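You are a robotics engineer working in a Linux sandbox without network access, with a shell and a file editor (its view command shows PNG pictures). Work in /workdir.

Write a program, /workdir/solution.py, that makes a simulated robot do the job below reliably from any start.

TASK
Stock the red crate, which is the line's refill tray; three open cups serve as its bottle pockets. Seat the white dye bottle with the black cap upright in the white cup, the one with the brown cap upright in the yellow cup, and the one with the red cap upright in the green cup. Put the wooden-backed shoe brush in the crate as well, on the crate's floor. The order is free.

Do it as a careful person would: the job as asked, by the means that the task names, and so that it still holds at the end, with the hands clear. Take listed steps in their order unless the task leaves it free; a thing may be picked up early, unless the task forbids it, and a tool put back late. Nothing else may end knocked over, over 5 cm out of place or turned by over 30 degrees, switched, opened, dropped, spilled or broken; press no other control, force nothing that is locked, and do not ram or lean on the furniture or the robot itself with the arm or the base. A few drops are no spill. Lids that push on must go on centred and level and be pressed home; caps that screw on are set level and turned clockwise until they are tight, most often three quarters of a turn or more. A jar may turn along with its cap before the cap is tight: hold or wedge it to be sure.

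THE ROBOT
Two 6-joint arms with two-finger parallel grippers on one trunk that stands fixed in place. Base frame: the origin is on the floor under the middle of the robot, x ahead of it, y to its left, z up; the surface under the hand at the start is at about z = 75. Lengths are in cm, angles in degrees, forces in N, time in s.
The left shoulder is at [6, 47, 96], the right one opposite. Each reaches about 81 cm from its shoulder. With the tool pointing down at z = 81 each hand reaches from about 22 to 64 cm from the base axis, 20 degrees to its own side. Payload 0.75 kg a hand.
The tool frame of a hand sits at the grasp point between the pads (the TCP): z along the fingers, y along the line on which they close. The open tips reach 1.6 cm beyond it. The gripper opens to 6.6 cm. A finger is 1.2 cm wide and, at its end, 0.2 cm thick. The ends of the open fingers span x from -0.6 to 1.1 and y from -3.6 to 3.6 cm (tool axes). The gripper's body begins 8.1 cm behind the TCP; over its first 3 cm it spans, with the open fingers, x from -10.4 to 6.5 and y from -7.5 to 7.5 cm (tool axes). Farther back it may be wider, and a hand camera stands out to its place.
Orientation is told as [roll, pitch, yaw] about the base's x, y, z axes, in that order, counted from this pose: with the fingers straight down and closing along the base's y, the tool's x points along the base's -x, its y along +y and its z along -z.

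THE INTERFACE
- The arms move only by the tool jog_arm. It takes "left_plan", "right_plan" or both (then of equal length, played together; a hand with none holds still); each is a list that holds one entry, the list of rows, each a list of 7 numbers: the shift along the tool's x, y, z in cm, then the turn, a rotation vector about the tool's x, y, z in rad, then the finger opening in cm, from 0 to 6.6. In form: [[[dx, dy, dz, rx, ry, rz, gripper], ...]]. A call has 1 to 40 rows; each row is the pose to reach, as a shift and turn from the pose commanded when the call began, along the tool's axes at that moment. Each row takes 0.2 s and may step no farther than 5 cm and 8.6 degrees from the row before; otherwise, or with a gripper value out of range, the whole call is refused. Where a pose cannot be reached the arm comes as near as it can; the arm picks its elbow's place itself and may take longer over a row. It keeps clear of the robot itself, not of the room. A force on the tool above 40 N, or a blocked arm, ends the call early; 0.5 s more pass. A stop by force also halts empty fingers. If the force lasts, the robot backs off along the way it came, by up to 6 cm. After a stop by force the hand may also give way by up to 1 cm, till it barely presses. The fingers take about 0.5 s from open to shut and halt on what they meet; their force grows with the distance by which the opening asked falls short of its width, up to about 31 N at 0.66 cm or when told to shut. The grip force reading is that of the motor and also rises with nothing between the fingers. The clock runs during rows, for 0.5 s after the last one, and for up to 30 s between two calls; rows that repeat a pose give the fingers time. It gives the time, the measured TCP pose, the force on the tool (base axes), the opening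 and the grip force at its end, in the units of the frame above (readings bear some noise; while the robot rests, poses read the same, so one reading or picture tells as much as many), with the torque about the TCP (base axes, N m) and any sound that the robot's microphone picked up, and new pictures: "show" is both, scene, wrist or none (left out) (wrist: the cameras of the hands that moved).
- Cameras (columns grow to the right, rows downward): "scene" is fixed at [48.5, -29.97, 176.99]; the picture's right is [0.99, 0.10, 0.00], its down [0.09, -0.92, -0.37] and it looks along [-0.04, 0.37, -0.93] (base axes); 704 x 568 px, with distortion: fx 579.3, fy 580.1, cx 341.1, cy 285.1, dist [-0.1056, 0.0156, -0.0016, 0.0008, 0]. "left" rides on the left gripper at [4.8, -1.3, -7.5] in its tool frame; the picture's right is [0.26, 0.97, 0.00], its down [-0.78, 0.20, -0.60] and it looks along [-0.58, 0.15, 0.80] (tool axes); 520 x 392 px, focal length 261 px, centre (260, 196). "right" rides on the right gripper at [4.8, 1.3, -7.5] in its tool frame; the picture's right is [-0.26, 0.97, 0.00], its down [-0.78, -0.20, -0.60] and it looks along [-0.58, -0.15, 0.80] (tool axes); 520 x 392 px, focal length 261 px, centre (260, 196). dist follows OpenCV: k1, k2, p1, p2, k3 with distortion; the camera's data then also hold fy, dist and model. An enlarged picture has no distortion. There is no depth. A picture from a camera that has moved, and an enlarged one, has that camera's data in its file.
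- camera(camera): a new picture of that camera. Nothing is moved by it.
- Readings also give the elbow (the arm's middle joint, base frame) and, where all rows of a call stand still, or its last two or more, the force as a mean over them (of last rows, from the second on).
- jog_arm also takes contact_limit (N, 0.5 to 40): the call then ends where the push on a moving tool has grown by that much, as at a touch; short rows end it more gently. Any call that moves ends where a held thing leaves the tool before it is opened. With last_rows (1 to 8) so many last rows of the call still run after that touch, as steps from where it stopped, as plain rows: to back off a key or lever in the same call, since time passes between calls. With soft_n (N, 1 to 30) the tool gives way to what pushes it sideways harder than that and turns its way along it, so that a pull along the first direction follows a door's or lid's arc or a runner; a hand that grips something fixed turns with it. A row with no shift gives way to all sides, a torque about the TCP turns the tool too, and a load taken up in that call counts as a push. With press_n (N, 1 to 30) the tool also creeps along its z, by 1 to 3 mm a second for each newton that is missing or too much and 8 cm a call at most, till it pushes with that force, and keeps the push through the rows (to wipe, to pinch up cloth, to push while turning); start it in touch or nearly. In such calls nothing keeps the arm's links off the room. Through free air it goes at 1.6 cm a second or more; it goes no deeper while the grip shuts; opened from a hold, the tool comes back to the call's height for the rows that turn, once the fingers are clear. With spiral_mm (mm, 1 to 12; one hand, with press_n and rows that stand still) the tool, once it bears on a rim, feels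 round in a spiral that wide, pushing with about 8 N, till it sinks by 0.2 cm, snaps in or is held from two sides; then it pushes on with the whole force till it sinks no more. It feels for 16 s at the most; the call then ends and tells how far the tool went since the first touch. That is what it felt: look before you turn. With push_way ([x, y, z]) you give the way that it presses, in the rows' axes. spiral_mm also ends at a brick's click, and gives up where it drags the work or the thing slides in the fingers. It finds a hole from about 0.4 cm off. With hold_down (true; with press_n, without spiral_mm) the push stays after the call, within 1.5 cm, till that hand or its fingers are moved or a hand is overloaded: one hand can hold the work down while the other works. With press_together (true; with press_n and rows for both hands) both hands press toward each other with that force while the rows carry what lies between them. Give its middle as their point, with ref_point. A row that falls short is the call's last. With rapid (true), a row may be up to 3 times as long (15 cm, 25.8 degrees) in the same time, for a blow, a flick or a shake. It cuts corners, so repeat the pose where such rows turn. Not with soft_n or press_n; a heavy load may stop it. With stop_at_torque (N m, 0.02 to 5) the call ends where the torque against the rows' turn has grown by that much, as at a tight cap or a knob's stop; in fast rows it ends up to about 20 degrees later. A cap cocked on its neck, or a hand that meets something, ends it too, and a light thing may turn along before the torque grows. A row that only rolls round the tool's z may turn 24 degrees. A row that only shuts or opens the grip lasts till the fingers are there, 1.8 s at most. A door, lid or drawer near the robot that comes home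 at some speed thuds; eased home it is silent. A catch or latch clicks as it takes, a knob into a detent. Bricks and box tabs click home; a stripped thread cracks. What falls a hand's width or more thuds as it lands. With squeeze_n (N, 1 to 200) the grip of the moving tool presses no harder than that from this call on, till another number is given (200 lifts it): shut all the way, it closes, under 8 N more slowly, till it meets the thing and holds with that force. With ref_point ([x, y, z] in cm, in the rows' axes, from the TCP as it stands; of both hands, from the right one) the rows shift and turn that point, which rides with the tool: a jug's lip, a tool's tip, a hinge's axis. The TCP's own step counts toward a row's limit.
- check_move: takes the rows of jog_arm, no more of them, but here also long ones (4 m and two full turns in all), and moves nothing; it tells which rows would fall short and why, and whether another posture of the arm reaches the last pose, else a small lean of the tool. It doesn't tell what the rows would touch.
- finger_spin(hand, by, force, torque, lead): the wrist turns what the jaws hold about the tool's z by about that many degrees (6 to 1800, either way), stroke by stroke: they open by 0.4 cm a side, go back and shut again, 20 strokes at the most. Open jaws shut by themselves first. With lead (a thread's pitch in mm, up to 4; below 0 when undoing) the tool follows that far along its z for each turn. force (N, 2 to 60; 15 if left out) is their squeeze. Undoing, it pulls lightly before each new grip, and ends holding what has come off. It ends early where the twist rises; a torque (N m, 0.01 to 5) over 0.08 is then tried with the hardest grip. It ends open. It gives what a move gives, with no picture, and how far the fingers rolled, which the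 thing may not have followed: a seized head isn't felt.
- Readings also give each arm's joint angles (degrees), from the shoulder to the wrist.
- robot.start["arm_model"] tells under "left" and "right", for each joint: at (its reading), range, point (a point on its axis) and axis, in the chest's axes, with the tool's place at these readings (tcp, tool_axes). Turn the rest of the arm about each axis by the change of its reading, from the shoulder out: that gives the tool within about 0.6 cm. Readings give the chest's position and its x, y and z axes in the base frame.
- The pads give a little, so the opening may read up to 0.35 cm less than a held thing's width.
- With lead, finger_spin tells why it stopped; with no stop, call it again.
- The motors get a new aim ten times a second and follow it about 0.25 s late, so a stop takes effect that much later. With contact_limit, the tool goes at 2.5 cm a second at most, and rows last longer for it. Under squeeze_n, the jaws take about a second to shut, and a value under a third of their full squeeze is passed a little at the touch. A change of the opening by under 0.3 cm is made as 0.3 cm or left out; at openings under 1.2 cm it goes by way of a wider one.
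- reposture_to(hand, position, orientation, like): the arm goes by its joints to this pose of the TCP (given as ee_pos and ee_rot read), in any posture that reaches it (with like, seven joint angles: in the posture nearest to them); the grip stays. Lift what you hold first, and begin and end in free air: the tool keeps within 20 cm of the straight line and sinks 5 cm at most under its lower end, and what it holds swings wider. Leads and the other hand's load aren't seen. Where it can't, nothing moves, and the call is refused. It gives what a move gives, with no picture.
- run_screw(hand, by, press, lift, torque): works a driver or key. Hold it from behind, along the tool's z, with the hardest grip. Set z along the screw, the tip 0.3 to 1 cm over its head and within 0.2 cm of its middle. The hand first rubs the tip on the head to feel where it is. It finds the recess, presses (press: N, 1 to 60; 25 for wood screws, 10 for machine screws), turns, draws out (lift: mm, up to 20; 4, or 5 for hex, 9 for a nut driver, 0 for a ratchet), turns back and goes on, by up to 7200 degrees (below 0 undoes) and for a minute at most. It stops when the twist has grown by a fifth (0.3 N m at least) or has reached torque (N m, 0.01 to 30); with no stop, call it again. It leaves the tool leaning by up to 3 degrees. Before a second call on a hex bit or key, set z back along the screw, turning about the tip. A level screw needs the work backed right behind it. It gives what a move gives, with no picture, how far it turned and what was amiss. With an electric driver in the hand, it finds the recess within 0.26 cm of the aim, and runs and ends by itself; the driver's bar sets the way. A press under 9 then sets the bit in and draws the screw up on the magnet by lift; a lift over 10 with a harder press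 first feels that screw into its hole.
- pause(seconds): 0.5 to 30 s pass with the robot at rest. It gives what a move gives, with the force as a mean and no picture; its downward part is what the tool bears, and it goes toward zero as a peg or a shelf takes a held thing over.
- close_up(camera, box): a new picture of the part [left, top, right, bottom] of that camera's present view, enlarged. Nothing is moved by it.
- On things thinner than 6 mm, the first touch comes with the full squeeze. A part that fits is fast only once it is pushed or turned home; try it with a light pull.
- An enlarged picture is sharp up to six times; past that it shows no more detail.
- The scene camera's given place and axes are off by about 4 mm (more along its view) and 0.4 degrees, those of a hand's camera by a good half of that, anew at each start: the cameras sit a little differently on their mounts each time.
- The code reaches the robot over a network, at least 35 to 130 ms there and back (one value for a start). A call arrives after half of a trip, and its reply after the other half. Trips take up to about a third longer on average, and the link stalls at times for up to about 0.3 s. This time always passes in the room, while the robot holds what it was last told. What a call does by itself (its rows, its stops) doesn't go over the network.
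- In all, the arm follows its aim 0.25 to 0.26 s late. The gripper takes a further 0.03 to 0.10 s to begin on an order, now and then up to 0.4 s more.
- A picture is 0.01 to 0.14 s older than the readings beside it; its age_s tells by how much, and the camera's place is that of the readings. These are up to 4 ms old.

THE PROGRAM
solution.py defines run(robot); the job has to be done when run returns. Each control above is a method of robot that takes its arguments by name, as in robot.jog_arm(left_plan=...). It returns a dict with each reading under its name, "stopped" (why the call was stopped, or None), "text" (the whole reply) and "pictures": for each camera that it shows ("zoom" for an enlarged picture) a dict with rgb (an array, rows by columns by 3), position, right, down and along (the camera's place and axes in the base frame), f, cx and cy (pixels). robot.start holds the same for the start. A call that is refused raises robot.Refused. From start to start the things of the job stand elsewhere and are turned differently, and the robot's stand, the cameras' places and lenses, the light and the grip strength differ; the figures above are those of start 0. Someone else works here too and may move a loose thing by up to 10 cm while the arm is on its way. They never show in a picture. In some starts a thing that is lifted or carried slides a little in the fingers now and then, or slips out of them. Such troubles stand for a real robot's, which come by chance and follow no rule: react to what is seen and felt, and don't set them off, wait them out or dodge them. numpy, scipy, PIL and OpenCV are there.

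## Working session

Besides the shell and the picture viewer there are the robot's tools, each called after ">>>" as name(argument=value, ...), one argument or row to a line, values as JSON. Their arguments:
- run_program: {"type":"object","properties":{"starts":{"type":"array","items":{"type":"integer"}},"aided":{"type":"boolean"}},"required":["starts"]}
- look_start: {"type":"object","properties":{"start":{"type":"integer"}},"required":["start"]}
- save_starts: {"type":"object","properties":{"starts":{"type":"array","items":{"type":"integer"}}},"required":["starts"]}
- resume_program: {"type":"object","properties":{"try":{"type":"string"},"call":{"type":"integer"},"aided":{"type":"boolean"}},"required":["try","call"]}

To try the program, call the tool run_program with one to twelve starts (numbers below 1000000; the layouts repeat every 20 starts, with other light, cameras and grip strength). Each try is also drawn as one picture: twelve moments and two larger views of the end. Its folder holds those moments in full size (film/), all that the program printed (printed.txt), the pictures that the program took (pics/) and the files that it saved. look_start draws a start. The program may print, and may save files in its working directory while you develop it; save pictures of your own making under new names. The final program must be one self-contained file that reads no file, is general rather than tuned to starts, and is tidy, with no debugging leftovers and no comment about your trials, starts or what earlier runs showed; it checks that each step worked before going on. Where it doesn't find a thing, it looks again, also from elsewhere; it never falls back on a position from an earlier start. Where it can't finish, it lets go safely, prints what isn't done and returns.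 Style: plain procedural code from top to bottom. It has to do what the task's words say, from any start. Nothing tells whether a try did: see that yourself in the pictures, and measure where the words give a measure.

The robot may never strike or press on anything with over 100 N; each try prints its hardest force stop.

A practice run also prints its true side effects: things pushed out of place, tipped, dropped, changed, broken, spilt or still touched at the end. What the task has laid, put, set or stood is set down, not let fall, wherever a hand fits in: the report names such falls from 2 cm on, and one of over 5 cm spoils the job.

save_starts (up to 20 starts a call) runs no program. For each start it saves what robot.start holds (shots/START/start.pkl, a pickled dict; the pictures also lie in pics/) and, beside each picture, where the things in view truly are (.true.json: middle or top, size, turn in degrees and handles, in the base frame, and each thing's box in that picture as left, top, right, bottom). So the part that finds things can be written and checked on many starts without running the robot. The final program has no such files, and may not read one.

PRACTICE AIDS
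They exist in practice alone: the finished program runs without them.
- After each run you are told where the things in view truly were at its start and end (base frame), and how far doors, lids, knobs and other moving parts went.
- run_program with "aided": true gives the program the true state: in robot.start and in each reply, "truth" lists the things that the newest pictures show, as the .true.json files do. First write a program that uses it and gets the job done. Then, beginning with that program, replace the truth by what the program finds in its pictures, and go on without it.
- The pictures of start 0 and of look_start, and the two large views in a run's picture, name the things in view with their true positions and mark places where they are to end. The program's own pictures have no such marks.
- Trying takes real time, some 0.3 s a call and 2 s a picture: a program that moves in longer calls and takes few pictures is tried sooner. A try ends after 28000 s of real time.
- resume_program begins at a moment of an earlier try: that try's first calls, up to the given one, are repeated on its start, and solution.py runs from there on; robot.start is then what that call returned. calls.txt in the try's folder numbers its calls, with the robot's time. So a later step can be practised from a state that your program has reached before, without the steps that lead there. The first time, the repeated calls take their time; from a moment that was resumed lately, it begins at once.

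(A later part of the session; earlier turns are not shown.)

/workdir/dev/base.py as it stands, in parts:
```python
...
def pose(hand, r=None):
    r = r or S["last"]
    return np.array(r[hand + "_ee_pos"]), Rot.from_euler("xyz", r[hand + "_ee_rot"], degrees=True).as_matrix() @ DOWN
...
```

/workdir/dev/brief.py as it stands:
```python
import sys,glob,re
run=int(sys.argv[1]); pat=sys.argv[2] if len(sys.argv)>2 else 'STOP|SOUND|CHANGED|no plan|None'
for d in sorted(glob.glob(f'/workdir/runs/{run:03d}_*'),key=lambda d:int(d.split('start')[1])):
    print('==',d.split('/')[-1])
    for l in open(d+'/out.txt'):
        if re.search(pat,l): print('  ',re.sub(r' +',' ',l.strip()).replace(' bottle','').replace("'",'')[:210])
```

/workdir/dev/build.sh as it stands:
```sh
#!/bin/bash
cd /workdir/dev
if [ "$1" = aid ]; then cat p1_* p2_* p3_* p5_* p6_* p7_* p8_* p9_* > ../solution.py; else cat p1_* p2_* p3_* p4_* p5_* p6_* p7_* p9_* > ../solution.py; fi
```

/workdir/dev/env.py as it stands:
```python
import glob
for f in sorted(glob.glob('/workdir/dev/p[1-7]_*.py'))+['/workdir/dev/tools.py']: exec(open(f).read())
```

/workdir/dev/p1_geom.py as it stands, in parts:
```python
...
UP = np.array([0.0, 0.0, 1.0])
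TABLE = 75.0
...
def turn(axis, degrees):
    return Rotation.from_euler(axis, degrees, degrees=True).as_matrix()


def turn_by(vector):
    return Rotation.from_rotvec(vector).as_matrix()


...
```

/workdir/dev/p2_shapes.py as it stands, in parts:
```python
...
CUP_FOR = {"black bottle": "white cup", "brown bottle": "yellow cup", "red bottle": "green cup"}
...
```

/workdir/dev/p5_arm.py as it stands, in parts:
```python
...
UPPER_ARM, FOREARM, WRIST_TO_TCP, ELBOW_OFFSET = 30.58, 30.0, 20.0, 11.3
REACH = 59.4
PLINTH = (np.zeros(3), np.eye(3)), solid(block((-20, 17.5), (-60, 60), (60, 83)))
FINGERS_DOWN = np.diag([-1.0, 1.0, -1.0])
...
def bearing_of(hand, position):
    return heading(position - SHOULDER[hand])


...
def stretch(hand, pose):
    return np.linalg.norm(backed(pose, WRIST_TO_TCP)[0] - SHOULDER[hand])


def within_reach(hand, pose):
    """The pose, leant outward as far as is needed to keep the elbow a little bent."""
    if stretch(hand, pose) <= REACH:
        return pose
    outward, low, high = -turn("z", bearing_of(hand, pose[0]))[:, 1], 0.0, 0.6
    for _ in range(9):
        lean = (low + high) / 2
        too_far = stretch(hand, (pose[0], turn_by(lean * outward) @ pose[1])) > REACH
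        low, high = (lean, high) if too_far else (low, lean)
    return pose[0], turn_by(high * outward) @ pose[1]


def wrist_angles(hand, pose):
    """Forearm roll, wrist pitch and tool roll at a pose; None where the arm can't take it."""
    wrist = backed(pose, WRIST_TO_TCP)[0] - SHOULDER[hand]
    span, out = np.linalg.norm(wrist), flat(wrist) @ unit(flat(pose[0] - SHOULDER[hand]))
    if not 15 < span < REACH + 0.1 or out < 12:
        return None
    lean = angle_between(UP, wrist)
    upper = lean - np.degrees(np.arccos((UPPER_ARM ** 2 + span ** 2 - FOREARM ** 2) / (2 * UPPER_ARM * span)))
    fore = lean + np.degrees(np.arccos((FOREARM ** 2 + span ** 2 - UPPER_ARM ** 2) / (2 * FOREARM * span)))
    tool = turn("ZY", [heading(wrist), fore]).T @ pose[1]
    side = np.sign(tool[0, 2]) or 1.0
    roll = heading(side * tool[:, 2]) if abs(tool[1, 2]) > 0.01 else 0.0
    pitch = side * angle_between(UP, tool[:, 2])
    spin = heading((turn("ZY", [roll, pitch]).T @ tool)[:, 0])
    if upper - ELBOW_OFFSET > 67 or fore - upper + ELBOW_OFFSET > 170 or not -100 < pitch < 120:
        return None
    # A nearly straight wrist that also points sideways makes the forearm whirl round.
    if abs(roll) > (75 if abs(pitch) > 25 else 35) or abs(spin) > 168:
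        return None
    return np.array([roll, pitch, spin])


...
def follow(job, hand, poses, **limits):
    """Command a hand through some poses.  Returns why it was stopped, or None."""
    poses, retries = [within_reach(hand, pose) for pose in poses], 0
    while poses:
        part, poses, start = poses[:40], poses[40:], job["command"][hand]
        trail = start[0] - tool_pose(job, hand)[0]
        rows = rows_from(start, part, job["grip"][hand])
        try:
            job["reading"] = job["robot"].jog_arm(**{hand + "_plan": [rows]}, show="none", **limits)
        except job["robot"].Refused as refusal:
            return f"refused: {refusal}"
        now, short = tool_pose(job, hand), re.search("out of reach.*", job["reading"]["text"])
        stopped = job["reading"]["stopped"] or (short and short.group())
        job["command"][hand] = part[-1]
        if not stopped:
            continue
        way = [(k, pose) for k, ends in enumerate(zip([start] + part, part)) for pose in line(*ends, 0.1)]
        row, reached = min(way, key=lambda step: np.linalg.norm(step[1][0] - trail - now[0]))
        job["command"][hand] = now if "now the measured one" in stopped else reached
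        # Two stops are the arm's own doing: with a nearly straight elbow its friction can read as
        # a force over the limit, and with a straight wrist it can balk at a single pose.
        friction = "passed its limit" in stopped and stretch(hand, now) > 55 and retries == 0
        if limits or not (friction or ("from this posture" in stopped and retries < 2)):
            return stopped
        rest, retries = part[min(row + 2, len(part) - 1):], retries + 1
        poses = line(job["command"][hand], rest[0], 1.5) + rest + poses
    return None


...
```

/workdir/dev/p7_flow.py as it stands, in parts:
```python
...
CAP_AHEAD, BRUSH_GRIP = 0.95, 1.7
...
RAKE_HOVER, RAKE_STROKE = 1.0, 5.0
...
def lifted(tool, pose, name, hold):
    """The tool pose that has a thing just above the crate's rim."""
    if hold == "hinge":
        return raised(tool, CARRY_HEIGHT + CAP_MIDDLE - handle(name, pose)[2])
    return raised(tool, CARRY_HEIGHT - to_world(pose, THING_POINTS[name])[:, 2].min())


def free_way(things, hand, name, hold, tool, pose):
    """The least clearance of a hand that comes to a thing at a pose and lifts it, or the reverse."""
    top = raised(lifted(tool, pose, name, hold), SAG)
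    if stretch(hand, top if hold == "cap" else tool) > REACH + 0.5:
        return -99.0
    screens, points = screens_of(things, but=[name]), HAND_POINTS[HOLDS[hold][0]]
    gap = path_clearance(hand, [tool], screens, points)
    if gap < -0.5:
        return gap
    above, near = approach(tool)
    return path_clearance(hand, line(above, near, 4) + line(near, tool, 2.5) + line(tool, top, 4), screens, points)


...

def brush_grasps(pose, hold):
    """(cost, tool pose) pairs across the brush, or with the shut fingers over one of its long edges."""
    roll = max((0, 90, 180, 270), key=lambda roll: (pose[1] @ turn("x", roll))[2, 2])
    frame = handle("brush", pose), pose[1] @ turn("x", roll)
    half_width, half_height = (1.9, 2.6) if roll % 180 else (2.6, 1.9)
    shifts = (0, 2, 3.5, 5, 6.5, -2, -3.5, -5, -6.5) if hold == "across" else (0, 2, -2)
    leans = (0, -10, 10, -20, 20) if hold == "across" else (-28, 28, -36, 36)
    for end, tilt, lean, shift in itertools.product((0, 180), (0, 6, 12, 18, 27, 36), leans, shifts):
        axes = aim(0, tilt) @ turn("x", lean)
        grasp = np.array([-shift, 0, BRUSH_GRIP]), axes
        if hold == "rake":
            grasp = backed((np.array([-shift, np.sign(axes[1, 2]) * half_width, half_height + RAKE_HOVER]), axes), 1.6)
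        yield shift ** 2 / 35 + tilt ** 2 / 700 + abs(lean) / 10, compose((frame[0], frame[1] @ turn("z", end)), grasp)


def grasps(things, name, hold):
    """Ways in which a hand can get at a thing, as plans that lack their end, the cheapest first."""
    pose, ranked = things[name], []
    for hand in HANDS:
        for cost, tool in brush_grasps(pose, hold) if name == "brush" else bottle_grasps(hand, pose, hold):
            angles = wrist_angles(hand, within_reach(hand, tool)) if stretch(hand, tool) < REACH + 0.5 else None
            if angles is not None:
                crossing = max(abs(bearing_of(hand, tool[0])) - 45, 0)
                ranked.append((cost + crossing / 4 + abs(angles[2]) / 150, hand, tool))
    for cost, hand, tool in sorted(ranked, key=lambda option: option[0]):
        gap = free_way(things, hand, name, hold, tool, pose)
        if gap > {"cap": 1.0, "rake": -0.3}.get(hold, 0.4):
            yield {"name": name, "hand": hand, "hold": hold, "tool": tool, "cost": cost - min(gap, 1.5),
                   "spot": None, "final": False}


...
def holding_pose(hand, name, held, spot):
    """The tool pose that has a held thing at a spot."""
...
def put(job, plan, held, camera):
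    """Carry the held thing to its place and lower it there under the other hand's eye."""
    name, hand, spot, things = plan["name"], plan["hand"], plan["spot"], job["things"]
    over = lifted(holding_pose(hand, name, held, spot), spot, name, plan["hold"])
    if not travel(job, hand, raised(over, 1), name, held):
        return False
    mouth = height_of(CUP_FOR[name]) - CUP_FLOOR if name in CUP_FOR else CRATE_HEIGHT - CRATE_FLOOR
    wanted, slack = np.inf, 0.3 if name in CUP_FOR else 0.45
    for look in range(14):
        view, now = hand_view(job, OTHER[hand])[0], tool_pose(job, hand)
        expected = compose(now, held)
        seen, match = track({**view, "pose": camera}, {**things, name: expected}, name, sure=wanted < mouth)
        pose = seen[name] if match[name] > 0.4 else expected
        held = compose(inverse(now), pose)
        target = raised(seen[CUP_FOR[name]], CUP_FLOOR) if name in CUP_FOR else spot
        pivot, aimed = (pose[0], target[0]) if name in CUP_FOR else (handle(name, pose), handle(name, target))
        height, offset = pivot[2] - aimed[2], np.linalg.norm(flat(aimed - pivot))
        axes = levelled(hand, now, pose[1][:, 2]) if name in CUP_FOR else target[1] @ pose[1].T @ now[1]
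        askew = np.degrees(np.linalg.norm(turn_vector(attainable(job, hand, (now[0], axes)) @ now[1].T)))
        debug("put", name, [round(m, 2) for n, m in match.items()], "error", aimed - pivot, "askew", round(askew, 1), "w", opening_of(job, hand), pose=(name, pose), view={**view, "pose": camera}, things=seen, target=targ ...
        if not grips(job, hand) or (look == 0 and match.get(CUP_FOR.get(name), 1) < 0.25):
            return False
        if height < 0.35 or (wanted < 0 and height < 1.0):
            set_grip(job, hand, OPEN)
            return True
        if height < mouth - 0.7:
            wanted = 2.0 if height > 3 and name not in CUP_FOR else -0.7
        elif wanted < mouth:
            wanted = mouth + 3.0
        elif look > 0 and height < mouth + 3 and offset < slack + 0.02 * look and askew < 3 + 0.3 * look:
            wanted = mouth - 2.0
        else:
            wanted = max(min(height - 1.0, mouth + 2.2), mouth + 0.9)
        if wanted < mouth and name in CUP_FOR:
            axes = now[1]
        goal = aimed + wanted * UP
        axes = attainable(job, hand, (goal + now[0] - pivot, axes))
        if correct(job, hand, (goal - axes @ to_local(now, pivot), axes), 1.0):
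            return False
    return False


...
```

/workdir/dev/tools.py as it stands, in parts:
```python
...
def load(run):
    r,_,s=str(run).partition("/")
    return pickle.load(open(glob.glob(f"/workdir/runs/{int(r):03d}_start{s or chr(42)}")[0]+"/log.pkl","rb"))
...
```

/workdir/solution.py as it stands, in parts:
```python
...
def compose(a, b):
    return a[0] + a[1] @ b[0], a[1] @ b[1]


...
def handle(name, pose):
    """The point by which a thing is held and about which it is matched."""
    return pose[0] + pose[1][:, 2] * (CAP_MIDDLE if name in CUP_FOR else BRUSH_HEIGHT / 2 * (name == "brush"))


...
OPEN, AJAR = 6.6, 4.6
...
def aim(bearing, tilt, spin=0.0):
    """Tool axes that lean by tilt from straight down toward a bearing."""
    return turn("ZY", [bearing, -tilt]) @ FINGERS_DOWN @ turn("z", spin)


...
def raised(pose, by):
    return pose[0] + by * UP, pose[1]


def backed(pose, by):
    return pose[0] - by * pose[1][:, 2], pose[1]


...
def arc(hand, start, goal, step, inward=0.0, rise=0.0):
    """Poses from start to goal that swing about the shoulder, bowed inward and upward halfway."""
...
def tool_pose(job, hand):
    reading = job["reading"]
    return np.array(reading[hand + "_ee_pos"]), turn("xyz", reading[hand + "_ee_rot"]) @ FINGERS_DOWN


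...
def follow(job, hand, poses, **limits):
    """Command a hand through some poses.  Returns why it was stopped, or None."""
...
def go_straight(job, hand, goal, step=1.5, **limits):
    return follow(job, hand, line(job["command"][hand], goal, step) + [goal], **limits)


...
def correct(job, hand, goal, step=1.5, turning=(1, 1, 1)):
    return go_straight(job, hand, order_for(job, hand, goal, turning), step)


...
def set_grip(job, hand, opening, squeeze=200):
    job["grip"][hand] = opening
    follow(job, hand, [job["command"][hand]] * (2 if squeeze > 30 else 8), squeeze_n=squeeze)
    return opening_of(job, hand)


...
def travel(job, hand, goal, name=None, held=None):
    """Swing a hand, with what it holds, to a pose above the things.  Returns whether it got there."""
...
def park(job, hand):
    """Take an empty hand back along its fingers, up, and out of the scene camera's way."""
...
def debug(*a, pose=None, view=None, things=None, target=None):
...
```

```bash
cd /workdir; python3 - <<'EOF'
p='dev/p5_arm.py'; s=open(p).read()
old=s[s.index("def within_reach"):s.index("def wrist_angles")]
new='''def within_reach(hand, pose):
    """The pose, leant outward as far as is needed to keep the elbow bent, and more so above the table."""
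    limit = np.interp(pose[0][2], (TABLE + 6, TABLE + 15), (REACH, EASY_REACH))
    if stretch(hand, pose) <= limit:
        return pose
    outward, low, high = -turn("z", bearing_of(hand, pose[0]))[:, 1], 0.0, 0.6
    for _ in range(9):
        lean = (low + high) / 2
        too_far = stretch(hand, (pose[0], turn_by(lean * outward) @ pose[1])) > limit
        low, high = (lean, high) if too_far else (low, lean)
    return pose[0], turn_by(high * outward) @ pose[1]


'''
s=s.replace(old,new).replace("REACH = 59.4\n","REACH, EASY_REACH = 59.4, 56.0\n")
s=s.replace("stretch(hand, now) > 55 and retries == 0","stretch(hand, now) > 54 and retries == 0")
open(p,'w').write(s)
p='dev/p7_flow.py'; s=open(p).read()
s=s.replace('''    if stretch(hand, top if hold == "cap" else tool) > REACH + 0.5:
''','''    if stretch(hand, tool) > REACH + 0.5 or (hold == "cap" and stretch(hand, top) > EASY_REACH):
''')
old=s[s.index("        if height < mouth - 0.7:"):s.index("        if wanted < mouth and name in CUP_FOR:")]
new='''        if height < mouth - 0.7:
            wanted = 2.0 if height > 3 and name not in CUP_FOR else -0.7
        elif wanted < mouth:
            sinking = height < before - 0.5 and offset < 2 * slack
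            wanted = mouth - 2.0 if sinking else mouth + 3.0
        elif look > 0 and height < mouth + 3 and offset < slack + 0.02 * look and askew < 3 + 0.3 * look:
            wanted = mouth - 2.0
        else:
            wanted = max(min(height - 1.0, mouth + 2.2), mouth + 0.9)
'''
s=s.replace(old,new)
s=s.replace("    wanted, slack = np.inf, 0.3 if name in CUP_FOR else 0.45\n    for look in range(14):","    wanted, before, slack = np.inf, np.inf, 0.3 if name in CUP_FOR else 0.5\n    for look in range(18):")
s=s.replace("        goal = aimed + wanted * UP\n","        goal, before = aimed + wanted * UP, height\n")
open(p,'w').write(s)
EOF
(python3 dev/cov.py move brush 0 7 13 > /tmp/o1.txt) & (python3 dev/cov.py rand brush 0 7 > /tmp/o2.txt; python3 dev/cov.py fall brown_bottle 0 7 >> /tmp/o2.txt;  python3 dev/cov.py move brown_bottle 0 7 >> /tmp/o2.txt; python3 dev/cov.py move red_bottle 0 13 >> /tmp/o2.txt); wait; cat /tmp/o1.txt /tmp/o2.txt
```

```text
Still running in the background as job /tmp/bash_jobs.1000/0575ae4dab5d (pid 1915).
```

```bash
cat /tmp/bash_jobs.1000/0575ae4dab5d/stdout /tmp/bash_jobs.1000/0575ae4dab5d/stderr
```

```text
0 brush   ...   |  .....  |  XKKKK  | .XKKKKK | .DDDDDD | .DDDDDD | .DDDDDD |  DDDDD  42s
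7 brush   ...   |  .....  |  XKKKD  | .XKKKDD | .DDDDDD | .DDDDDD | .DDDDDD |  DDDDD  50s
13 brush   ...   |  .....  |  XKKKK  | .XKKKKK | .DKKKRD | .DDDDDD | .DDDDDD |  DDDDD  81s
0 brush DDDDDDDDDDDDDDDDDDDKDDDDDDDKDDDDDDDDDDDDDDDDDDDDDDDDDDDDDDDD 42s
7 brush DDDDDDDDDDDDDDDDDDDDDDDDDDDDDDDDDDDDDDDDDDDDDDDDDDDDDDDDDDDD 58s
0 brown bottle RDDDDDD..... | XRDDDDD..... | XRDDDDD..... 10s
7 brown bottle RDDDDDD..... | XDDDDDD..... | XDDDDDD..... 9s
0 brown bottle   ...   |  .....  |  .....  | DDDDDDD | DDDDDDD | DDDDDDD | DDDDDDD |  DDDDD  4s
7 brown bottle   ...   |  .....  |  .....  | XXXXXXX | XXXXXXX | XXXXXXX | XXXXXXX |  XXXXX  503s
0 red bottle   ...   |  D....  |  D....  | DDDDDDD | DDDDDDD | DDDDDDD | DDDDDDD |  DDDDD  4s
13 red bottle   ...   |  D....  |  D....  | DDDDDDD | DDDDDDD | DDDDDDD | DDDDDDD |  RDDDD  6s
```

```bash
cd /workdir; python3 - <<'EOF'
p='dev/p5_arm.py'; s=open(p).read()
old=s[s.index("def within_reach"):s.index("def wrist_angles")]
new='''def overstretched(hand, pose):
    """Whether the elbow is too straight.  High up, a hand that points down can afford to spare it."""
    high = np.clip((pose[0][2] - TABLE - 6) / 9, 0, 1)
    steep = np.clip((-pose[1][2, 2] - 0.87) / 0.07, 0, 1)
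    return stretch(hand, pose) > REACH - 3.4 * high * steep


def within_reach(hand, pose):
    """The pose, leant outward as far as is needed to keep the elbow bent."""
    if not overstretched(hand, pose):
        return pose
    outward, low, high = -turn("z", bearing_of(hand, pose[0]))[:, 1], 0.0, 0.6
    for _ in range(9):
        lean = (low + high) / 2
        low, high = (lean, high) if overstretched(hand, (pose[0], turn_by(lean * outward) @ pose[1])) else (low, lean)
    return pose[0], turn_by(high * outward) @ pose[1]


'''
s=s.replace(old,new).replace("REACH, EASY_REACH = 59.4, 56.0\n","REACH = 59.4\n")
open(p,'w').write(s)
p='dev/p7_flow.py'; s=open(p).read()
s=s.replace('''    if stretch(hand, tool) > REACH + 0.5 or (hold == "cap" and stretch(hand, top) > EASY_REACH):
''','''    if stretch(hand, top if hold == "cap" else tool) > REACH + 0.5:
''')
open(p,'w').write(s)
EOF
(timeout 250 python3 dev/cov.py move brush 0 7 13 > /tmp/o1.txt) & (timeout 250 python3 dev/cov.py move brown_bottle 0 7 8 > /tmp/o2.txt; timeout 100 python3 dev/cov.py move red_bottle 0 13 >> /tmp/o2.txt;  timeout 100 python3 dev/cov.py move black_bottle 0 7 13 >> /tmp/o2.txt); wait; cat /tmp/o1.txt /tmp/o2.txt; for i in $(seq 0 19); do python3 -c "
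import json
for t in json.load(open('shots/$i/pics/000_scene.true.json'))['things']:
    if t['name']=='reject crate': print($i,t['centre'][:2],end='; ')"; done
```

```text
0 brush   ...   |  .....  |  XKKKK  | .XKKKKK | .DDDDDD | .DDDDDD | .DDDDDD |  DDDDD  46s
7 brush   ...   |  .....  |  XKKKD  | .XKKKDD | .DDDDDD | .DDDDDD | .DDDDDD |  DDDDD  51s
13 brush   ...   |  .....  |  XKKKK  | .XKKKKK | .DKKKRD | .DDDDDD | .DDDDDD |  DDDDD  87s
0 brown bottle   ...   |  .....  |  .....  | DDDDDDD | DDDDDDD | DDDDDDD | DDDDDDD |  DDDDD  3s
7 brown bottle   ...   |  .....  |  .....  | DDDDDDD | DDDDDDD | DDDDDDD | DDDDDDD |  DDDDD  4s
8 brown bottle   ...   |  .....  |  .....  | DDDDDDD | DDDDDDD | DDDDDDD | DDDDDDD |  DDDDD  3s
0 red bottle   ...   |  D....  |  D....  | DDDDDDD | DDDDDDD | DDDDDDD | DDDDDDD |  DDDDD  2s
13 red bottle   ...   |  D....  |  D....  | DDDDDDD | DDDDDDD | DDDDDDD | DDDDDDD |  DDDDD  3s
0 black bottle   ...   |  .....  |  .....  | DDDDDDD | DDDDDD. | DDDDDD. | DDDDDDD |  DDDDD  1s
7 black bottle   ...   |  .....  |  .....  | DDDDDDD | DDDDDD. | DDDDDD. | DDDDDDD |  DDDDD  2s
13 black bottle   ...   |  .....  |  .....  | DDDDDDD | DDDDDD. | DDDDDD. | DDDDDDD |  DDDDD  2s
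0 [54.0, 5.0]; 1 [44.0, 10.0]; 2 [44.0, 10.0]; 3 [44.0, 5.0]; 4 [44.0, 5.0]; 5 [44.0, 10.0]; 6 [54.0, 5.0]; 7 [49.0, -5.0]; 8 [44.0, -5.0]; 9 [44.0, 15.0]; 10 [44.0, 5.0]; 11 [49.0, 5.0]; 12 [44.0, 5.0]; 13 [49.0, 15.0]; 14 [49.0, 15.0]; 15 [44.0, 10.0]; 16 [54.0, 10.0]; 17 [44.0, 5.0]; 18 [44.0, 5.0]; 19 [49.0, 5.0]; 
```

```bash
cd /workdir; dev/build.sh; python3 -c "import solution"
```

```text
(no output)
```

>>> resume_program(
  try="013_start13",
  call=68,
  aided=true,
)

```text
start 13: the program ran to its end; ended at 343 s after 123 calls; force stops 1, the hardest at 40 N; side effects: none; picture: runs/020_start13/film.png
truly, at the start (base frame, cm): black dye bottle middle [41.0, 41.0, 82.4], turned -90.0 degrees; mix cup top [55.0, 26.0, 75.8], turned -90.0 degrees; brown dye bottle middle [54.0, 41.0, 82.4], turned -90.0 degrees; mixed cup top [55.0, 15.0, 75.8], turned -90.0 degrees; red dye bottle middle [38.0, -11.0, 82.4], turned -90.0 degrees; dirty cup top [55.0, 4.0, 75.8], turned -90.0 degrees; shoe brush middle [55.0, -12.0, 76.9], turned 0.0 degrees; reject crate middle [49.0, 15.0, 80.0], turned -90.0 degrees; red dye bottle cap middle [38.0, -11.0, 89.2], turned -90.0 degrees; black dye bottle cap middle [41.0, 41.0, 89.2], turned -90.0 degrees; brown dye bottle cap middle [54.0, 41.0, 89.2], turned -90.0 degrees; used glue cup middle [55.0, 4.0, 79.4], turned -90.0 degrees; batch cup middle [55.0, 15.0, 79.9], turned -90.0 degrees; mixing cup middle [55.0, 26.0, 79.9], turned -90.0 degrees
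truly, at the end (base frame, cm): black dye bottle middle [55.6, 26.1, 83.2], turned -102.0 degrees; brown dye bottle middle [55.4, 15.1, 83.2], turned -114.0 degrees; red dye bottle middle [55.6, 3.4, 83.2], turned -92.0 degrees; dirty cup top [55.1, 3.9, 75.8], turned -90.0 degrees; shoe brush middle [41.0, 15.1, 77.3], turned -90.0 degrees; reject crate middle [49.0, 15.0, 80.0], turned -90.0 degrees; outsole middle [45.3, -38.0, 78.6], turned -86.0 degrees; outsole middle [45.3, -37.0, 77.3], turned -90.0 degrees
Done: the three bottles stand in their cups and the brush lies in the crate.
```

```bash
cd /workdir; grep -v "found [cwyg]\|travel\|bottle" runs/020_start13/out.txt | cut -c1-150 | head -60
```

```text
1 0s found brush 0.72 | off [ 0.4 -0.2 -0. ] ax [-0. -0.]
2 0s plan brush across 6.37 left [-62.54  54.03  78.6  -10.6   17.06 -32.54] (array([41.27, 14.74, 75.4 ]), -90)
4 144s register {'crate': 0.84, 'white cup': 0.89, 'yellow cup': 0.91, 'green cup': 0.91} v0
8 153s take brush 3.0 match 0.98 error [-0.28 -0.82  7.28] | off [-0.1 -0.1 -0.7] ax [ 0.4 -0.7] v1
10 154s take brush 0.2 match 0.88 error [0.2  0.13 2.7 ] | off [-0.   0.1 -0.6] ax [ 0.  -0.3] v2
12 156s take brush 0 match 0.86 error [-0.07  0.07  0.27] | off [-0.1  0.2 -0.5] ax [ 0.5 -0.2] v3
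13 157s width 5.46
15 160s lifted brush match 0.91 w 5.43 slid [0.03 0.22 0.19] tilt 3 | off [-0.1  0.1 -0.5] ax [2.7 0.7] v4
18 173s put brush [0.83] error [ -0.53  -0.47 -13.56] askew 1.5 w 5.43 | off [ 0.3 -0.5 -0.1] ax [1.4 0.5] v5
20 175s put brush [0.94] error [ -0.32  -0.11 -11.89] askew 1.9 w 5.4 | off [ 0.4 -0.3 -0. ] ax [1.8 0.2] v6
22 177s put brush [1.0] error [ 0.14  0.11 -7.84] askew 0.5 w 5.4 | off [ 0.4 -0.3 -0.1] ax [-0.3 -0.3] v7
24 179s put brush [0.97] error [-0.03 -0.12 -2.18] askew 0.7 w 5.4 | off [ 0.4 -0.3 -0.1] ax [-0.3 -0.2] v8
26 181s put brush [1.0] error [-0.15 -0.23  0.21] askew 1.0 w 5.4 | off [ 0.5 -0.1 -0.2] ax [-0.9 -0.2] v9
31 200s found brush 1.0 | off [ 0.2  0.  -0. ] ax [-0.  0.]
34 208s register {'crate': 0.94, 'white cup': 0.79, 'yellow cup': 0.92, 'green cup': 0.86} v10
43 217s width 2.6
60 244s found brush 1.0 | off [ 0.2  0.  -0. ] ax [-0.  0.]
63 253s register {'crate': 0.79, 'white cup': 0.75, 'yellow cup': 0.88, 'green cup': 0.78} v20
72 262s width 2.6
89 293s found brush 1.0 | off [ 0.2  0.  -0. ] ax [-0.  0.]
92 302s register {'crate': 0.0, 'white cup': 1.0, 'yellow cup': 0.81, 'green cup': 0.97} v30
103 314s width 2.63
104 315s SHORT n: row 2 (row 2: the arm can't take that pose from this posture; short by 1.1 cm and 0.0 degrees)
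105 316s SHORT n: row 1 (row 1: the arm can't take that pose from this posture; short by 0.8 cm and 0.0 degrees)
120 343s found brush 1.0 | off [ 0.2 -0.  -0. ] ax [-0.  0.]
```

```bash
cd /workdir; cat dev/e8.py; grep -n "def run" -A14 dev/p7_flow.py
```

```text
def begin(robot):
    start = robot.pause(seconds=0.5)
    job = {"robot": robot, "reading": start, "grip": dict.fromkeys(HANDS, OPEN), "things": {}, "set down": set(), "misses": dict.fromkeys(LOOSE, 0)}
    pics = {hand: robot.camera(camera=hand)["pictures"][hand] for hand in HANDS}
    views = {hand: make_view(pics[hand]) for hand in HANDS}
    DBG["calls"][0] = ("start", {}, {**start, "pictures": pics})
    job["command"] = {hand: tool_pose(job, hand) for hand in HANDS}
    job["mount"] = {hand: compose(inverse(tool_pose(job, hand)), views[hand]["pose"]) for hand in HANDS}
    job["lens"] = views["left"]
    return job

def run(robot):
    job = begin(robot)
    for hand in ("left", "right"):
      for x, tilt in ((19, 0), (21, 0), (23, 0), (25, 0), (27, 0), (29, 0), (21, -20), (23, -20)):
        start = job["command"][hand]
        tool = np.array([x, 0, 78.7]), aim(0, tilt) @ turn("z", 0)
        poses = [raised(tool, 20), raised(tool, 7), tool]
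        rows = [[*to_local(start, p).tolist(), *turn_vector(start[1].T @ a).tolist(), 4.6] for p, a in poses]
        r = robot.check_move(**{hand + "_plan": [rows]})
        print(hand, x, tilt, {k: v for k, v in r.items() if k != "pictures"} if x in (19, 29) and hand == "left" else r["text"][:200])
506:def run(robot):
507-    job = {"robot": robot, "reading": robot.start, "grip": dict.fromkeys(HANDS, OPEN), "things": {},
508-           "set down": set(), "tries": dict.fromkeys(LOOSE, 0), "misses": dict.fromkeys(LOOSE, 0)}
509-    views = {hand: make_view(robot.start["pictures"][hand]) for hand in HANDS}
510-    job["command"] = {hand: tool_pose(job, hand) for hand in HANDS}
511-    job["mount"] = {hand: compose(inverse(tool_pose(job, hand)), views[hand]["pose"]) for hand in HANDS}
512-    job["lens"] = views["left"]
513-    for hand in HANDS:
514-        park(job, hand)
515-    moves, stalls = 0, 0
516-    while True:
517-        survey(job)
518-        todo = [name for name in LOOSE if not in_place(job, name)]
519-        if not todo or moves == 24 or stalls == 2:
520-            break
```

```bash
cd /workdir; cat > dev/e9.py <<'EOF'

_choose = choose_plan
def choose_plan(job, todo):
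    if "pushed" not in job:
        job["pushed"] = True
        b, c = job["things"]["brush"], job["things"]["crate"]
        gap = (c[0][1] - 18.0) - (b[0][1] + 2.6)
        tool = np.array([b[0][0], b[0][1] - 4.5, 79.2]), aim(0, 0)
        job["grip"]["right"] = 0.0
        travel(job, "right", raised(tool, 20))
        go_straight(job, "right", raised(tool, 4)); correct(job, "right", tool); correct(job, "right", tool)
        want = {3: 0.4, 6: 1.4, 10: 0.9}.get(int(job["robot"].start["seed"]) if "seed" in job["robot"].start else 0, 0.3 + 1.2 * (int(job["robot"].start["left_ee_pos"][0] * 100) % 3) / 2)
        debug("PUSH gap", gap, want)
        end = tool[0] + [0, 1.6 + gap - want, 0], tool[1]
        correct(job, "right", end, 0.7); correct(job, "right", end, 0.7)
        correct(job, "right", (end[0] - [0, 2, 0], end[1]))
        park(job, "right")
        return None
    return _choose(job, [n for n in todo if n == "brush"])
EOF
cat dev/p[1-7]_* dev/e9.py dev/p9_* > solution.py; python3 -c "import solution"
```

```text
(no output)
```

>>> run_program(
  starts=[23,26,30],
  aided=true,
)

```text
start 23: the program ran to its end; ended at 138 s after 64 calls; force stops 0; side effects: none; picture: runs/021_start23/film.png
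truly, at the start (base frame, cm): black dye bottle middle [36.0, 31.0, 82.4], turned -90.0 degrees; mix cup top [50.0, 16.0, 75.8], turned -90.0 degrees; brown dye bottle middle [49.0, 31.0, 82.4], turned -90.0 degrees; mixed cup top [50.0, 5.0, 75.8], turned -90.0 degrees; red dye bottle middle [33.0, -21.0, 82.4], turned -90.0 degrees; dirty cup top [50.0, -6.0, 75.8], turned -90.0 degrees; shoe brush middle [50.0, -22.0, 76.9], turned 0.0 degrees; reject crate middle [44.0, 5.0, 80.0], turned -90.0 degrees; red dye bottle cap middle [33.0, -21.0, 89.2], turned -90.0 degrees; black dye bottle cap middle [36.0, 31.0, 89.2], turned -90.0 degrees; brown dye bottle cap middle [49.0, 31.0, 89.2], turned -90.0 degrees; used glue cup middle [50.0, -6.0, 79.4], turned -90.0 degrees; batch cup middle [50.0, 5.0, 79.9], turned -90.0 degrees; mixing cup middle [50.0, 16.0, 79.9], turned -90.0 degrees
truly, at the end (base frame, cm): black dye bottle middle [36.0, 31.0, 82.4], turned -90.0 degrees; mix cup top [50.0, 16.0, 75.8], turned -90.0 degrees; brown dye bottle middle [49.0, 31.0, 82.4], turned -90.0 degrees; mixed cup top [50.0, 5.0, 75.8], turned -90.0 degrees; red dye bottle middle [33.0, -21.0, 82.4], turned -90.0 degrees; dirty cup top [50.0, -6.0, 75.8], turned -90.0 degrees; shoe brush middle [38.9, -3.0, 77.3], turned -90.0 degrees; reject crate middle [44.0, 5.0, 80.0], turned -90.0 degrees; black dye bottle cap middle [36.0, 31.0, 89.2], turned -90.0 degrees; outsole middle [40.4, -48.0, 78.6], turned -86.0 degrees; outsole middle [40.4, -47.0, 77.3], turned -90.0 degrees; pattern board middle [46.0, -51.0, 75.8], turned -88.0 degrees; brown dye bottle cap middle [49.0, 31.0, 89.2], turned -90.0 degrees; red dye bottle cap middle [33.0, -21.0, 89.2], turned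 -90.0 degrees; outsole middle [52.3, -50.9, 78.6], turned -79.0 degrees; outsole middle [52.4, -50.0, 77.3], turned -82.0 degrees
Not done: the black bottle is not in the white cup.
Not done: the brown bottle is not in the yellow cup.
Not done: the red bottle is not in the green cup.

start 26: the program ran to its end; ended at 130 s after 68 calls; force stops 0; side effects: none; picture: runs/021_start26/film.png
truly, at the start (base frame, cm): black dye bottle middle [46.0, 31.0, 82.4], turned -90.0 degrees; mix cup top [60.0, 16.0, 75.8], turned -90.0 degrees; brown dye bottle middle [59.0, 31.0, 82.4], turned -90.0 degrees; mixed cup top [60.0, 5.0, 75.8], turned -90.0 degrees; red dye bottle middle [43.0, -21.0, 82.4], turned -90.0 degrees; dirty cup top [60.0, -6.0, 75.8], turned -90.0 degrees; shoe brush middle [60.0, -22.0, 76.9], turned 0.0 degrees; reject crate middle [54.0, 5.0, 80.0], turned -90.0 degrees; red dye bottle cap middle [43.0, -21.0, 89.2], turned -90.0 degrees; black dye bottle cap middle [46.0, 31.0, 89.2], turned -90.0 degrees; brown dye bottle cap middle [59.0, 31.0, 89.2], turned -90.0 degrees; used glue cup middle [60.0, -6.0, 79.4], turned -90.0 degrees; batch cup middle [60.0, 5.0, 79.9], turned -90.0 degrees; mixing cup middle [60.0, 16.0, 79.9], turned -90.0 degrees
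truly, at the end (base frame, cm): black dye bottle middle [46.0, 31.0, 82.4], turned -90.0 degrees; mix cup top [60.0, 16.0, 75.8], turned -90.0 degrees; brown dye bottle middle [59.0, 31.0, 82.4], turned -90.0 degrees; mixed cup top [60.0, 5.0, 75.8], turned -90.0 degrees; red dye bottle middle [43.0, -21.0, 82.4], turned -90.0 degrees; dirty cup top [60.0, -6.0, 75.8], turned -90.0 degrees; shoe brush middle [49.1, -3.5, 77.3], turned 91.0 degrees; reject crate middle [54.0, 5.0, 80.0], turned -90.0 degrees; black dye bottle cap middle [46.0, 31.0, 89.2], turned -90.0 degrees; outsole middle [50.3, -48.0, 78.6], turned -86.0 degrees; outsole middle [50.3, -47.0, 77.3], turned -90.0 degrees; red dye bottle cap middle [43.0, -21.0, 89.2], turned -90.0 degrees
Not done: the black bottle is not in the white cup.
Not done: the brown bottle is not in the yellow cup.
Not done: the red bottle is not in the green cup.

start 30: the program ran to its end; ended at 43 s after 14 calls; force stops 0; side effects: none; picture: runs/021_start30/film.png
truly, at the start (base frame, cm): black dye bottle middle [36.0, 31.0, 82.4], turned -90.0 degrees; mix cup top [50.0, 16.0, 75.8], turned -90.0 degrees; brown dye bottle middle [49.0, 31.0, 82.4], turned -90.0 degrees; mixed cup top [50.0, 5.0, 75.8], turned -90.0 degrees; red dye bottle middle [33.0, -21.0, 82.4], turned -90.0 degrees; dirty cup top [50.0, -6.0, 75.8], turned -90.0 degrees; shoe brush middle [50.0, -22.0, 76.9], turned 0.0 degrees; reject crate middle [44.0, 5.0, 80.0], turned -90.0 degrees; red dye bottle cap middle [33.0, -21.0, 89.2], turned -90.0 degrees; black dye bottle cap middle [36.0, 31.0, 89.2], turned -90.0 degrees; brown dye bottle cap middle [49.0, 31.0, 89.2], turned -90.0 degrees; mixing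 cup middle [50.0, 16.0, 79.9], turned -90.0 degrees; used glue cup middle [50.0, -6.0, 79.4], turned -90.0 degrees; batch cup middle [50.0, 5.0, 79.9], turned -90.0 degrees
truly, at the end (base frame, cm): black dye bottle middle [36.0, 31.0, 82.4], turned -90.0 degrees; mix cup top [49.9, 17.1, 75.8], turned -90.0 degrees; brown dye bottle middle [49.0, 31.0, 82.4], turned -90.0 degrees; mixed cup top [50.0, 6.1, 75.8], turned -90.0 degrees; red dye bottle middle [33.0, -21.0, 82.4], turned -90.0 degrees; dirty cup top [50.0, -4.9, 75.8], turned -90.0 degrees; shoe brush middle [50.5, -14.3, 76.9], turned 0.0 degrees; reject crate middle [44.0, 6.2, 80.0], turned -90.0 degrees; black dye bottle cap middle [36.0, 31.0, 89.2], turned -90.0 degrees; outsole middle [40.3, -48.0, 78.6], turned -86.0 degrees; outsole middle [40.3, -47.0, 77.3], turned -90.0 degrees; brown dye bottle cap middle [49.0, 31.0, 89.2], turned -90.0 degrees; pattern board middle [46.0, -51.0, 75.8], turned -88.0 degrees; red dye bottle cap middle [33.0, -21.0, 89.2], turned -90.0 degrees; outsole middle [52.3, -50.9, 78.6], turned -79.0 degrees; outsole middle [52.3, -50.0, 77.3], turned -82.0 degrees
Not done: the brush is not in the crate.
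Not done: the black bottle is not in the white cup.
Not done: the brown bottle is not in the yellow cup.
Not done: the red bottle is not in the green cup.
```

```bash
cd /workdir; dev/build.sh; python3 dev/brief.py 21 'PUSH|STOP|SOUND|SHORT|no plan|DISTURBED|MISSING|let go|plan|found brush|take|width' | cut -c1-130
```

```text
== 021_start23
   3 12s found brush 1.0 | off [-0.2 -0.3 -0. ] ax [ 0. -0.]
   7 24s PUSH gap 6.18034227348477 0.3
   13 36s found brush 1.0 | off [-0.2 -0.3 -0. ] ax [0. 0.]
   14 36s plan brush rake 3.06 right [ 34.61 56.34 81.21 -18.19 21.66 -41.67] (array([ 49.95, -21.71, 75. ]), -4)
   18 48s take brush 3.0 match 1.0 error [ 0.18 -0.34 7.73] | off [-0.2 -0.1 0. ] ax [-0. -0.] v0
   20 50s take brush 0.2 match 1.0 error [-0.4 0.29 2.64] | off [-0.2 -0.2 0. ] ax [ 0. -0.] v1
   22 51s take brush 0 match 1.0 error [ 0.09 -0.04 0.33] | off [-0.2 -0.1 0. ] ax [-0. -0.1] v2
   24 52s take brush 0 match 1.0 error [ 0.05 -0.04 -0.06] | off [-0.2 -0.1 0. ] ax [-0. -0.1] v3
   29 64s found brush 1.0 | off [-0.2 -0.3 -0. ] ax [-0. -0.]
   30 64s plan brush across -2.0 right [ 29.62 52.79 78.6 -0. -0. -37. ] (array([38.78, -3.54, 75.4 ]), 90)
   36 85s take brush 3.0 match 1.0 error [0.22 0.09 8.15] | off [-0.1 -0. -0.5] ax [ 1.3 -1.2] v5
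   38 87s take brush 0.2 match 1.0 error [ 0.22 -0.27 3.09] | off [-0.2 -0.1 -0.4] ax [ 1.5 -0.8] v6
   40 88s take brush 0 match 0.97 error [-0.19 -0.29 0.09] | off [-0.2 -0.3 -0.4] ax [ 1.5 -1.1] v7
   41 90s width 5.13
   62 132s found brush 0.99 | off [-0.1 -0.2 -0. ] ax [-0. -0.]
   63 132s found brush 0.99 | off [-0.1 -0.2 -0. ] ax [-0. -0.]
   64 132s found brush 0.99 | off [-0.1 -0.2 -0. ] ax [-0. -0.]
== 021_start26
   3 12s found brush 0.99 | off [-0.2 -0.5 -0. ] ax [-0. 0.]
   7 24s PUSH gap 6.1907159165936765 1.5
   13 36s found brush 0.99 | off [-0.2 -0.6 -0. ] ax [-0. 0.]
   14 36s plan brush rake 2.31 right [ 30.01 62.46 81.21 -14.75 24.07 -32.83] (array([ 60.12, -22.61, 75. ]), 0)
   18 48s take brush 3.0 match 1.0 error [0.08 0.11 8.01] | off [-0.2 0. -0.2] ax [0. 0.3] v0
   20 50s take brush 0.2 match 1.0 error [-0.49 0.15 2.33] | off [-0.2 -0.1 0. ] ax [0.1 2.7] v1
   22 51s take brush 0 match 1.0 error [0.2 0.01 0.16] | off [-0.2 -0.1 -0. ] ax [0.2 3.1] v2
   27 63s found brush 0.99 | off [-0.2 -0.5 -0. ] ax [-0. 0.]
   28 63s plan brush across -2.14 right [ 25.47 55.73 78.6 0. -0. -22.04] (array([48.76, -3.71, 75.4 ]), 90)
   34 82s take brush 3.0 match 0.99 error [-0.06 0.16 7.51] | off [-0.3 -0.4 -0.4] ax [0.2 2.1] v4
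   36 83s take brush 0.2 match 1.0 error [-0.06 0. 2.8 ] | off [-0.2 -0.4 -0.3] ax [0.7 1.8] v5
   38 85s take brush 0 match 0.96 error [ 0.24 -0.35 0.55] | off [-0.1 -0.4 -0.2] ax [0.7 1.7] v6
   40 86s take brush 0 match 0.97 error [-0.34 -0.12 -0.6 ] | off [-0. -0.4 -0.2] ax [1.1 2.1] v7
   42 87s take brush 0 match 0.97 error [-0.24 0.13 -0.34] | off [-0. -0.4 -0.2] ax [1.3 2.1] v8
   44 88s take brush 0 match 0.99 error [ 0.16 -0.02 0.36] | off [-0.1 -0.4 -0.2] ax [1.5 1.9] v9
   46 89s take brush 0 match 0.98 error [ 0.26 -0.05 0.3 ] | off [-0.1 -0.4 -0.2] ax [1.7 2. ] v10
   47 91s width 5.13
   66 124s found brush 1.0 | off [-0.1 -0.4 -0. ] ax [-0. -0.]
   67 124s found brush 0.98 | off [-0.1 -0.5 -0. ] ax [-0. -0.]
   68 124s found brush 1.0 | off [-0.1 -0.5 -0. ] ax [-0. -0.]
== 021_start30
   3 13s found brush 0.98 | off [-1.2 0.8 -0. ] ax [-0. -0.]
   7 24s PUSH gap 6.214392464720683 0.8999999999999999
   13 37s found brush 0.97 | off [-1.2 0.8 -0. ] ax [ 0. -0.]
   13 37s no plan brush [ 49.28 -13.51 75. ] [-0. -0. 1.]
   14 37s found brush 0.97 | off [-1.2 0.8 -0. ] ax [ 0. -0.]
```

```bash
cd /workdir; python3 - <<'EOF'
p='dev/p7_flow.py'; s=open(p).read()
old=s[s.index("def brush_grasps"):s.index("def grasps(")]
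new='''def brush_grasps(pose, hold):
    """(cost, tool pose) pairs across the brush, or with the shut fingers over one of its long edges."""
    roll = max((0, 90, 180, 270), key=lambda roll: (pose[1] @ turn("x", roll))[2, 2])
    frame = handle("brush", pose), pose[1] @ turn("x", roll)
    half_width, half_height = (1.9, 2.6) if roll % 180 else (2.6, 1.9)
    leans, shifts, insets = (((0, -10, 10, -20, 20), (0, 2, 3.5, 5, 6.5, -2, -3.5, -5, -6.5), (0,)) if hold == "across" else
                             ((-28, 28, -36, 36), (0, 2, -2), (0, 1.4)))
    for end, tilt, lean, shift, inset in itertools.product((0, 180), (0, 6, 12, 18, 27, 36), leans, shifts, insets):
        axes = aim(0, tilt) @ turn("x", lean)
        grasp = np.array([-shift, 0, BRUSH_GRIP]), axes
        if hold == "rake":
            tips = np.array([-shift, np.sign(axes[1, 2]) * (half_width - inset), half_height + RAKE_HOVER])
            grasp = backed((tips, axes), 1.6)
        cost = shift ** 2 / 35 + tilt ** 2 / 700 + abs(lean) / 10 + 3 * inset
        yield cost, compose((frame[0], frame[1] @ turn("z", end)), grasp)


'''
s=s.replace(old,new)
open(p,'w').write(s)
EOF
cat > dev/e10.py <<'EOF'

_put = put
def put(job, plan, held, camera):
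    name, hand, spot = plan["name"], plan["hand"], plan["spot"]
    if name in CUP_FOR and name not in job.setdefault("dropped", set()):
        job["dropped"].add(name)
        rng = np.random.default_rng(int(abs(job["robot"].start["left_ee_pos"][0]) * 100) + len(job["dropped"]))
        goal = raised(lifted(holding_pose(hand, name, held, spot), spot, name, plan["hold"]), 2.5)
        poses = arc(hand, job["command"][hand], goal, 0.8)
        share = rng.uniform(0.35, 0.9)
        poses = poses[:int(len(poses) * share)]
        follow(job, hand, poses[2::3] + poses[-1:])
        debug("DROP", name, round(share, 2), compose(tool_pose(job, hand), held)[0] - job["things"]["crate"][0])
        set_grip(job, hand, OPEN)
        return False
    return _put(job, plan, held, camera)
EOF
cat dev/p[1-7]_* dev/e9.py dev/p9_* > solution.py; python3 -c "import solution"
```

```text
(no output)
```

>>> run_program(
  starts=[30],
  aided=true,
)

```text
start 30: the program ran to its end; ended at 131 s after 58 calls; force stops 1, the hardest at 40 N; side effects: none; picture: runs/022_start30/film.png
truly, at the start (base frame, cm): black dye bottle middle [36.0, 31.0, 82.4], turned -90.0 degrees; mix cup top [50.0, 16.0, 75.8], turned -90.0 degrees; brown dye bottle middle [49.0, 31.0, 82.4], turned -90.0 degrees; mixed cup top [50.0, 5.0, 75.8], turned -90.0 degrees; red dye bottle middle [33.0, -21.0, 82.4], turned -90.0 degrees; dirty cup top [50.0, -6.0, 75.8], turned -90.0 degrees; shoe brush middle [50.0, -22.0, 76.9], turned 0.0 degrees; reject crate middle [44.0, 5.0, 80.0], turned -90.0 degrees; red dye bottle cap middle [33.0, -21.0, 89.2], turned -90.0 degrees; black dye bottle cap middle [36.0, 31.0, 89.2], turned -90.0 degrees; brown dye bottle cap middle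 [49.0, 31.0, 89.2], turned -90.0 degrees; mixing cup middle [50.0, 16.0, 79.9], turned -90.0 degrees; used glue cup middle [50.0, -6.0, 79.4], turned -90.0 degrees; batch cup middle [50.0, 5.0, 79.9], turned -90.0 degrees
truly, at the end (base frame, cm): black dye bottle middle [36.0, 31.0, 82.4], turned -90.0 degrees; mix cup top [50.0, 16.0, 75.8], turned -90.0 degrees; brown dye bottle middle [49.0, 31.0, 82.4], turned -90.0 degrees; mixed cup top [50.0, 5.0, 75.8], turned -90.0 degrees; red dye bottle middle [33.0, -21.0, 82.4], turned -90.0 degrees; dirty cup top [50.0, -6.0, 75.8], turned -90.0 degrees; shoe brush middle [37.8, 0.2, 77.3], turned 83.0 degrees; reject crate middle [44.0, 5.0, 80.0], turned -90.0 degrees; black dye bottle cap middle [36.0, 31.0, 89.2], turned -90.0 degrees; outsole middle [40.3, -48.0, 78.6], turned -86.0 degrees; outsole middle [40.3, -47.0, 77.3], turned -90.0 degrees; brown dye bottle cap middle [49.0, 31.0, 89.2], turned -90.0 degrees; pattern board middle [46.0, -51.0, 75.8], turned -88.0 degrees; red dye bottle cap middle [33.0, -21.0, 89.2], turned -90.0 degrees; outsole middle [52.3, -50.9, 78.6], turned -79.0 degrees; outsole middle [52.3, -50.0, 77.3], turned -82.0 degrees
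Not done: the black bottle is not in the white cup.
Not done: the brown bottle is not in the yellow cup.
Not done: the red bottle is not in the green cup.
```

```bash
cd /workdir; python3 dev/brief.py 22 'PUSH|STOP|SOUND|SHORT|no plan|DISTURBED|MISSING|let go|plan|found brush|width' | cut -c1-130; cat dev/p[1-7]_* dev/e10.py dev/p9_* > solution.py; python3 -c "import solution"; rm runs/019_*/log.pkl runs/021_*/log.pkl
```

```text
== 022_start30
   3 12s found brush 0.98 | off [-1.2 0.8 -0. ] ax [-0. -0.]
   7 25s PUSH gap 6.211334441057041 0.8999999999999999
   8 27s STOP stopped in row 11 (right hand): the force on the tool passed its limit at 40 N (the readings are from after th
   13 38s found brush 0.97 | off [-1.2 0.8 -0. ] ax [-0. -0.]
   14 38s plan brush rake 2.38 right [ 36.92 54.4 81.21 -18.38 21.5 -42.19] (array([ 49.28, -21.17, 75. ]), -2)
   27 65s found brush 1.0 | off [-1.2 0.8 -0. ] ax [-0. -0.]
   28 65s plan brush across -2.15 right [ 32.2 51.48 78.6 -5.22 -2.97 -29.59] (array([37.84, 0.62, 75.4 ]), 90)
   39 91s width 5.14
   56 124s found brush 1.0 | off [-1.3 0.8 -0. ] ax [0. 0.]
   57 124s found brush 1.0 | off [-1.3 0.8 -0. ] ax [0. 0.]
   58 124s found brush 1.0 | off [-1.3 0.8 -0. ] ax [0. 0.]
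```

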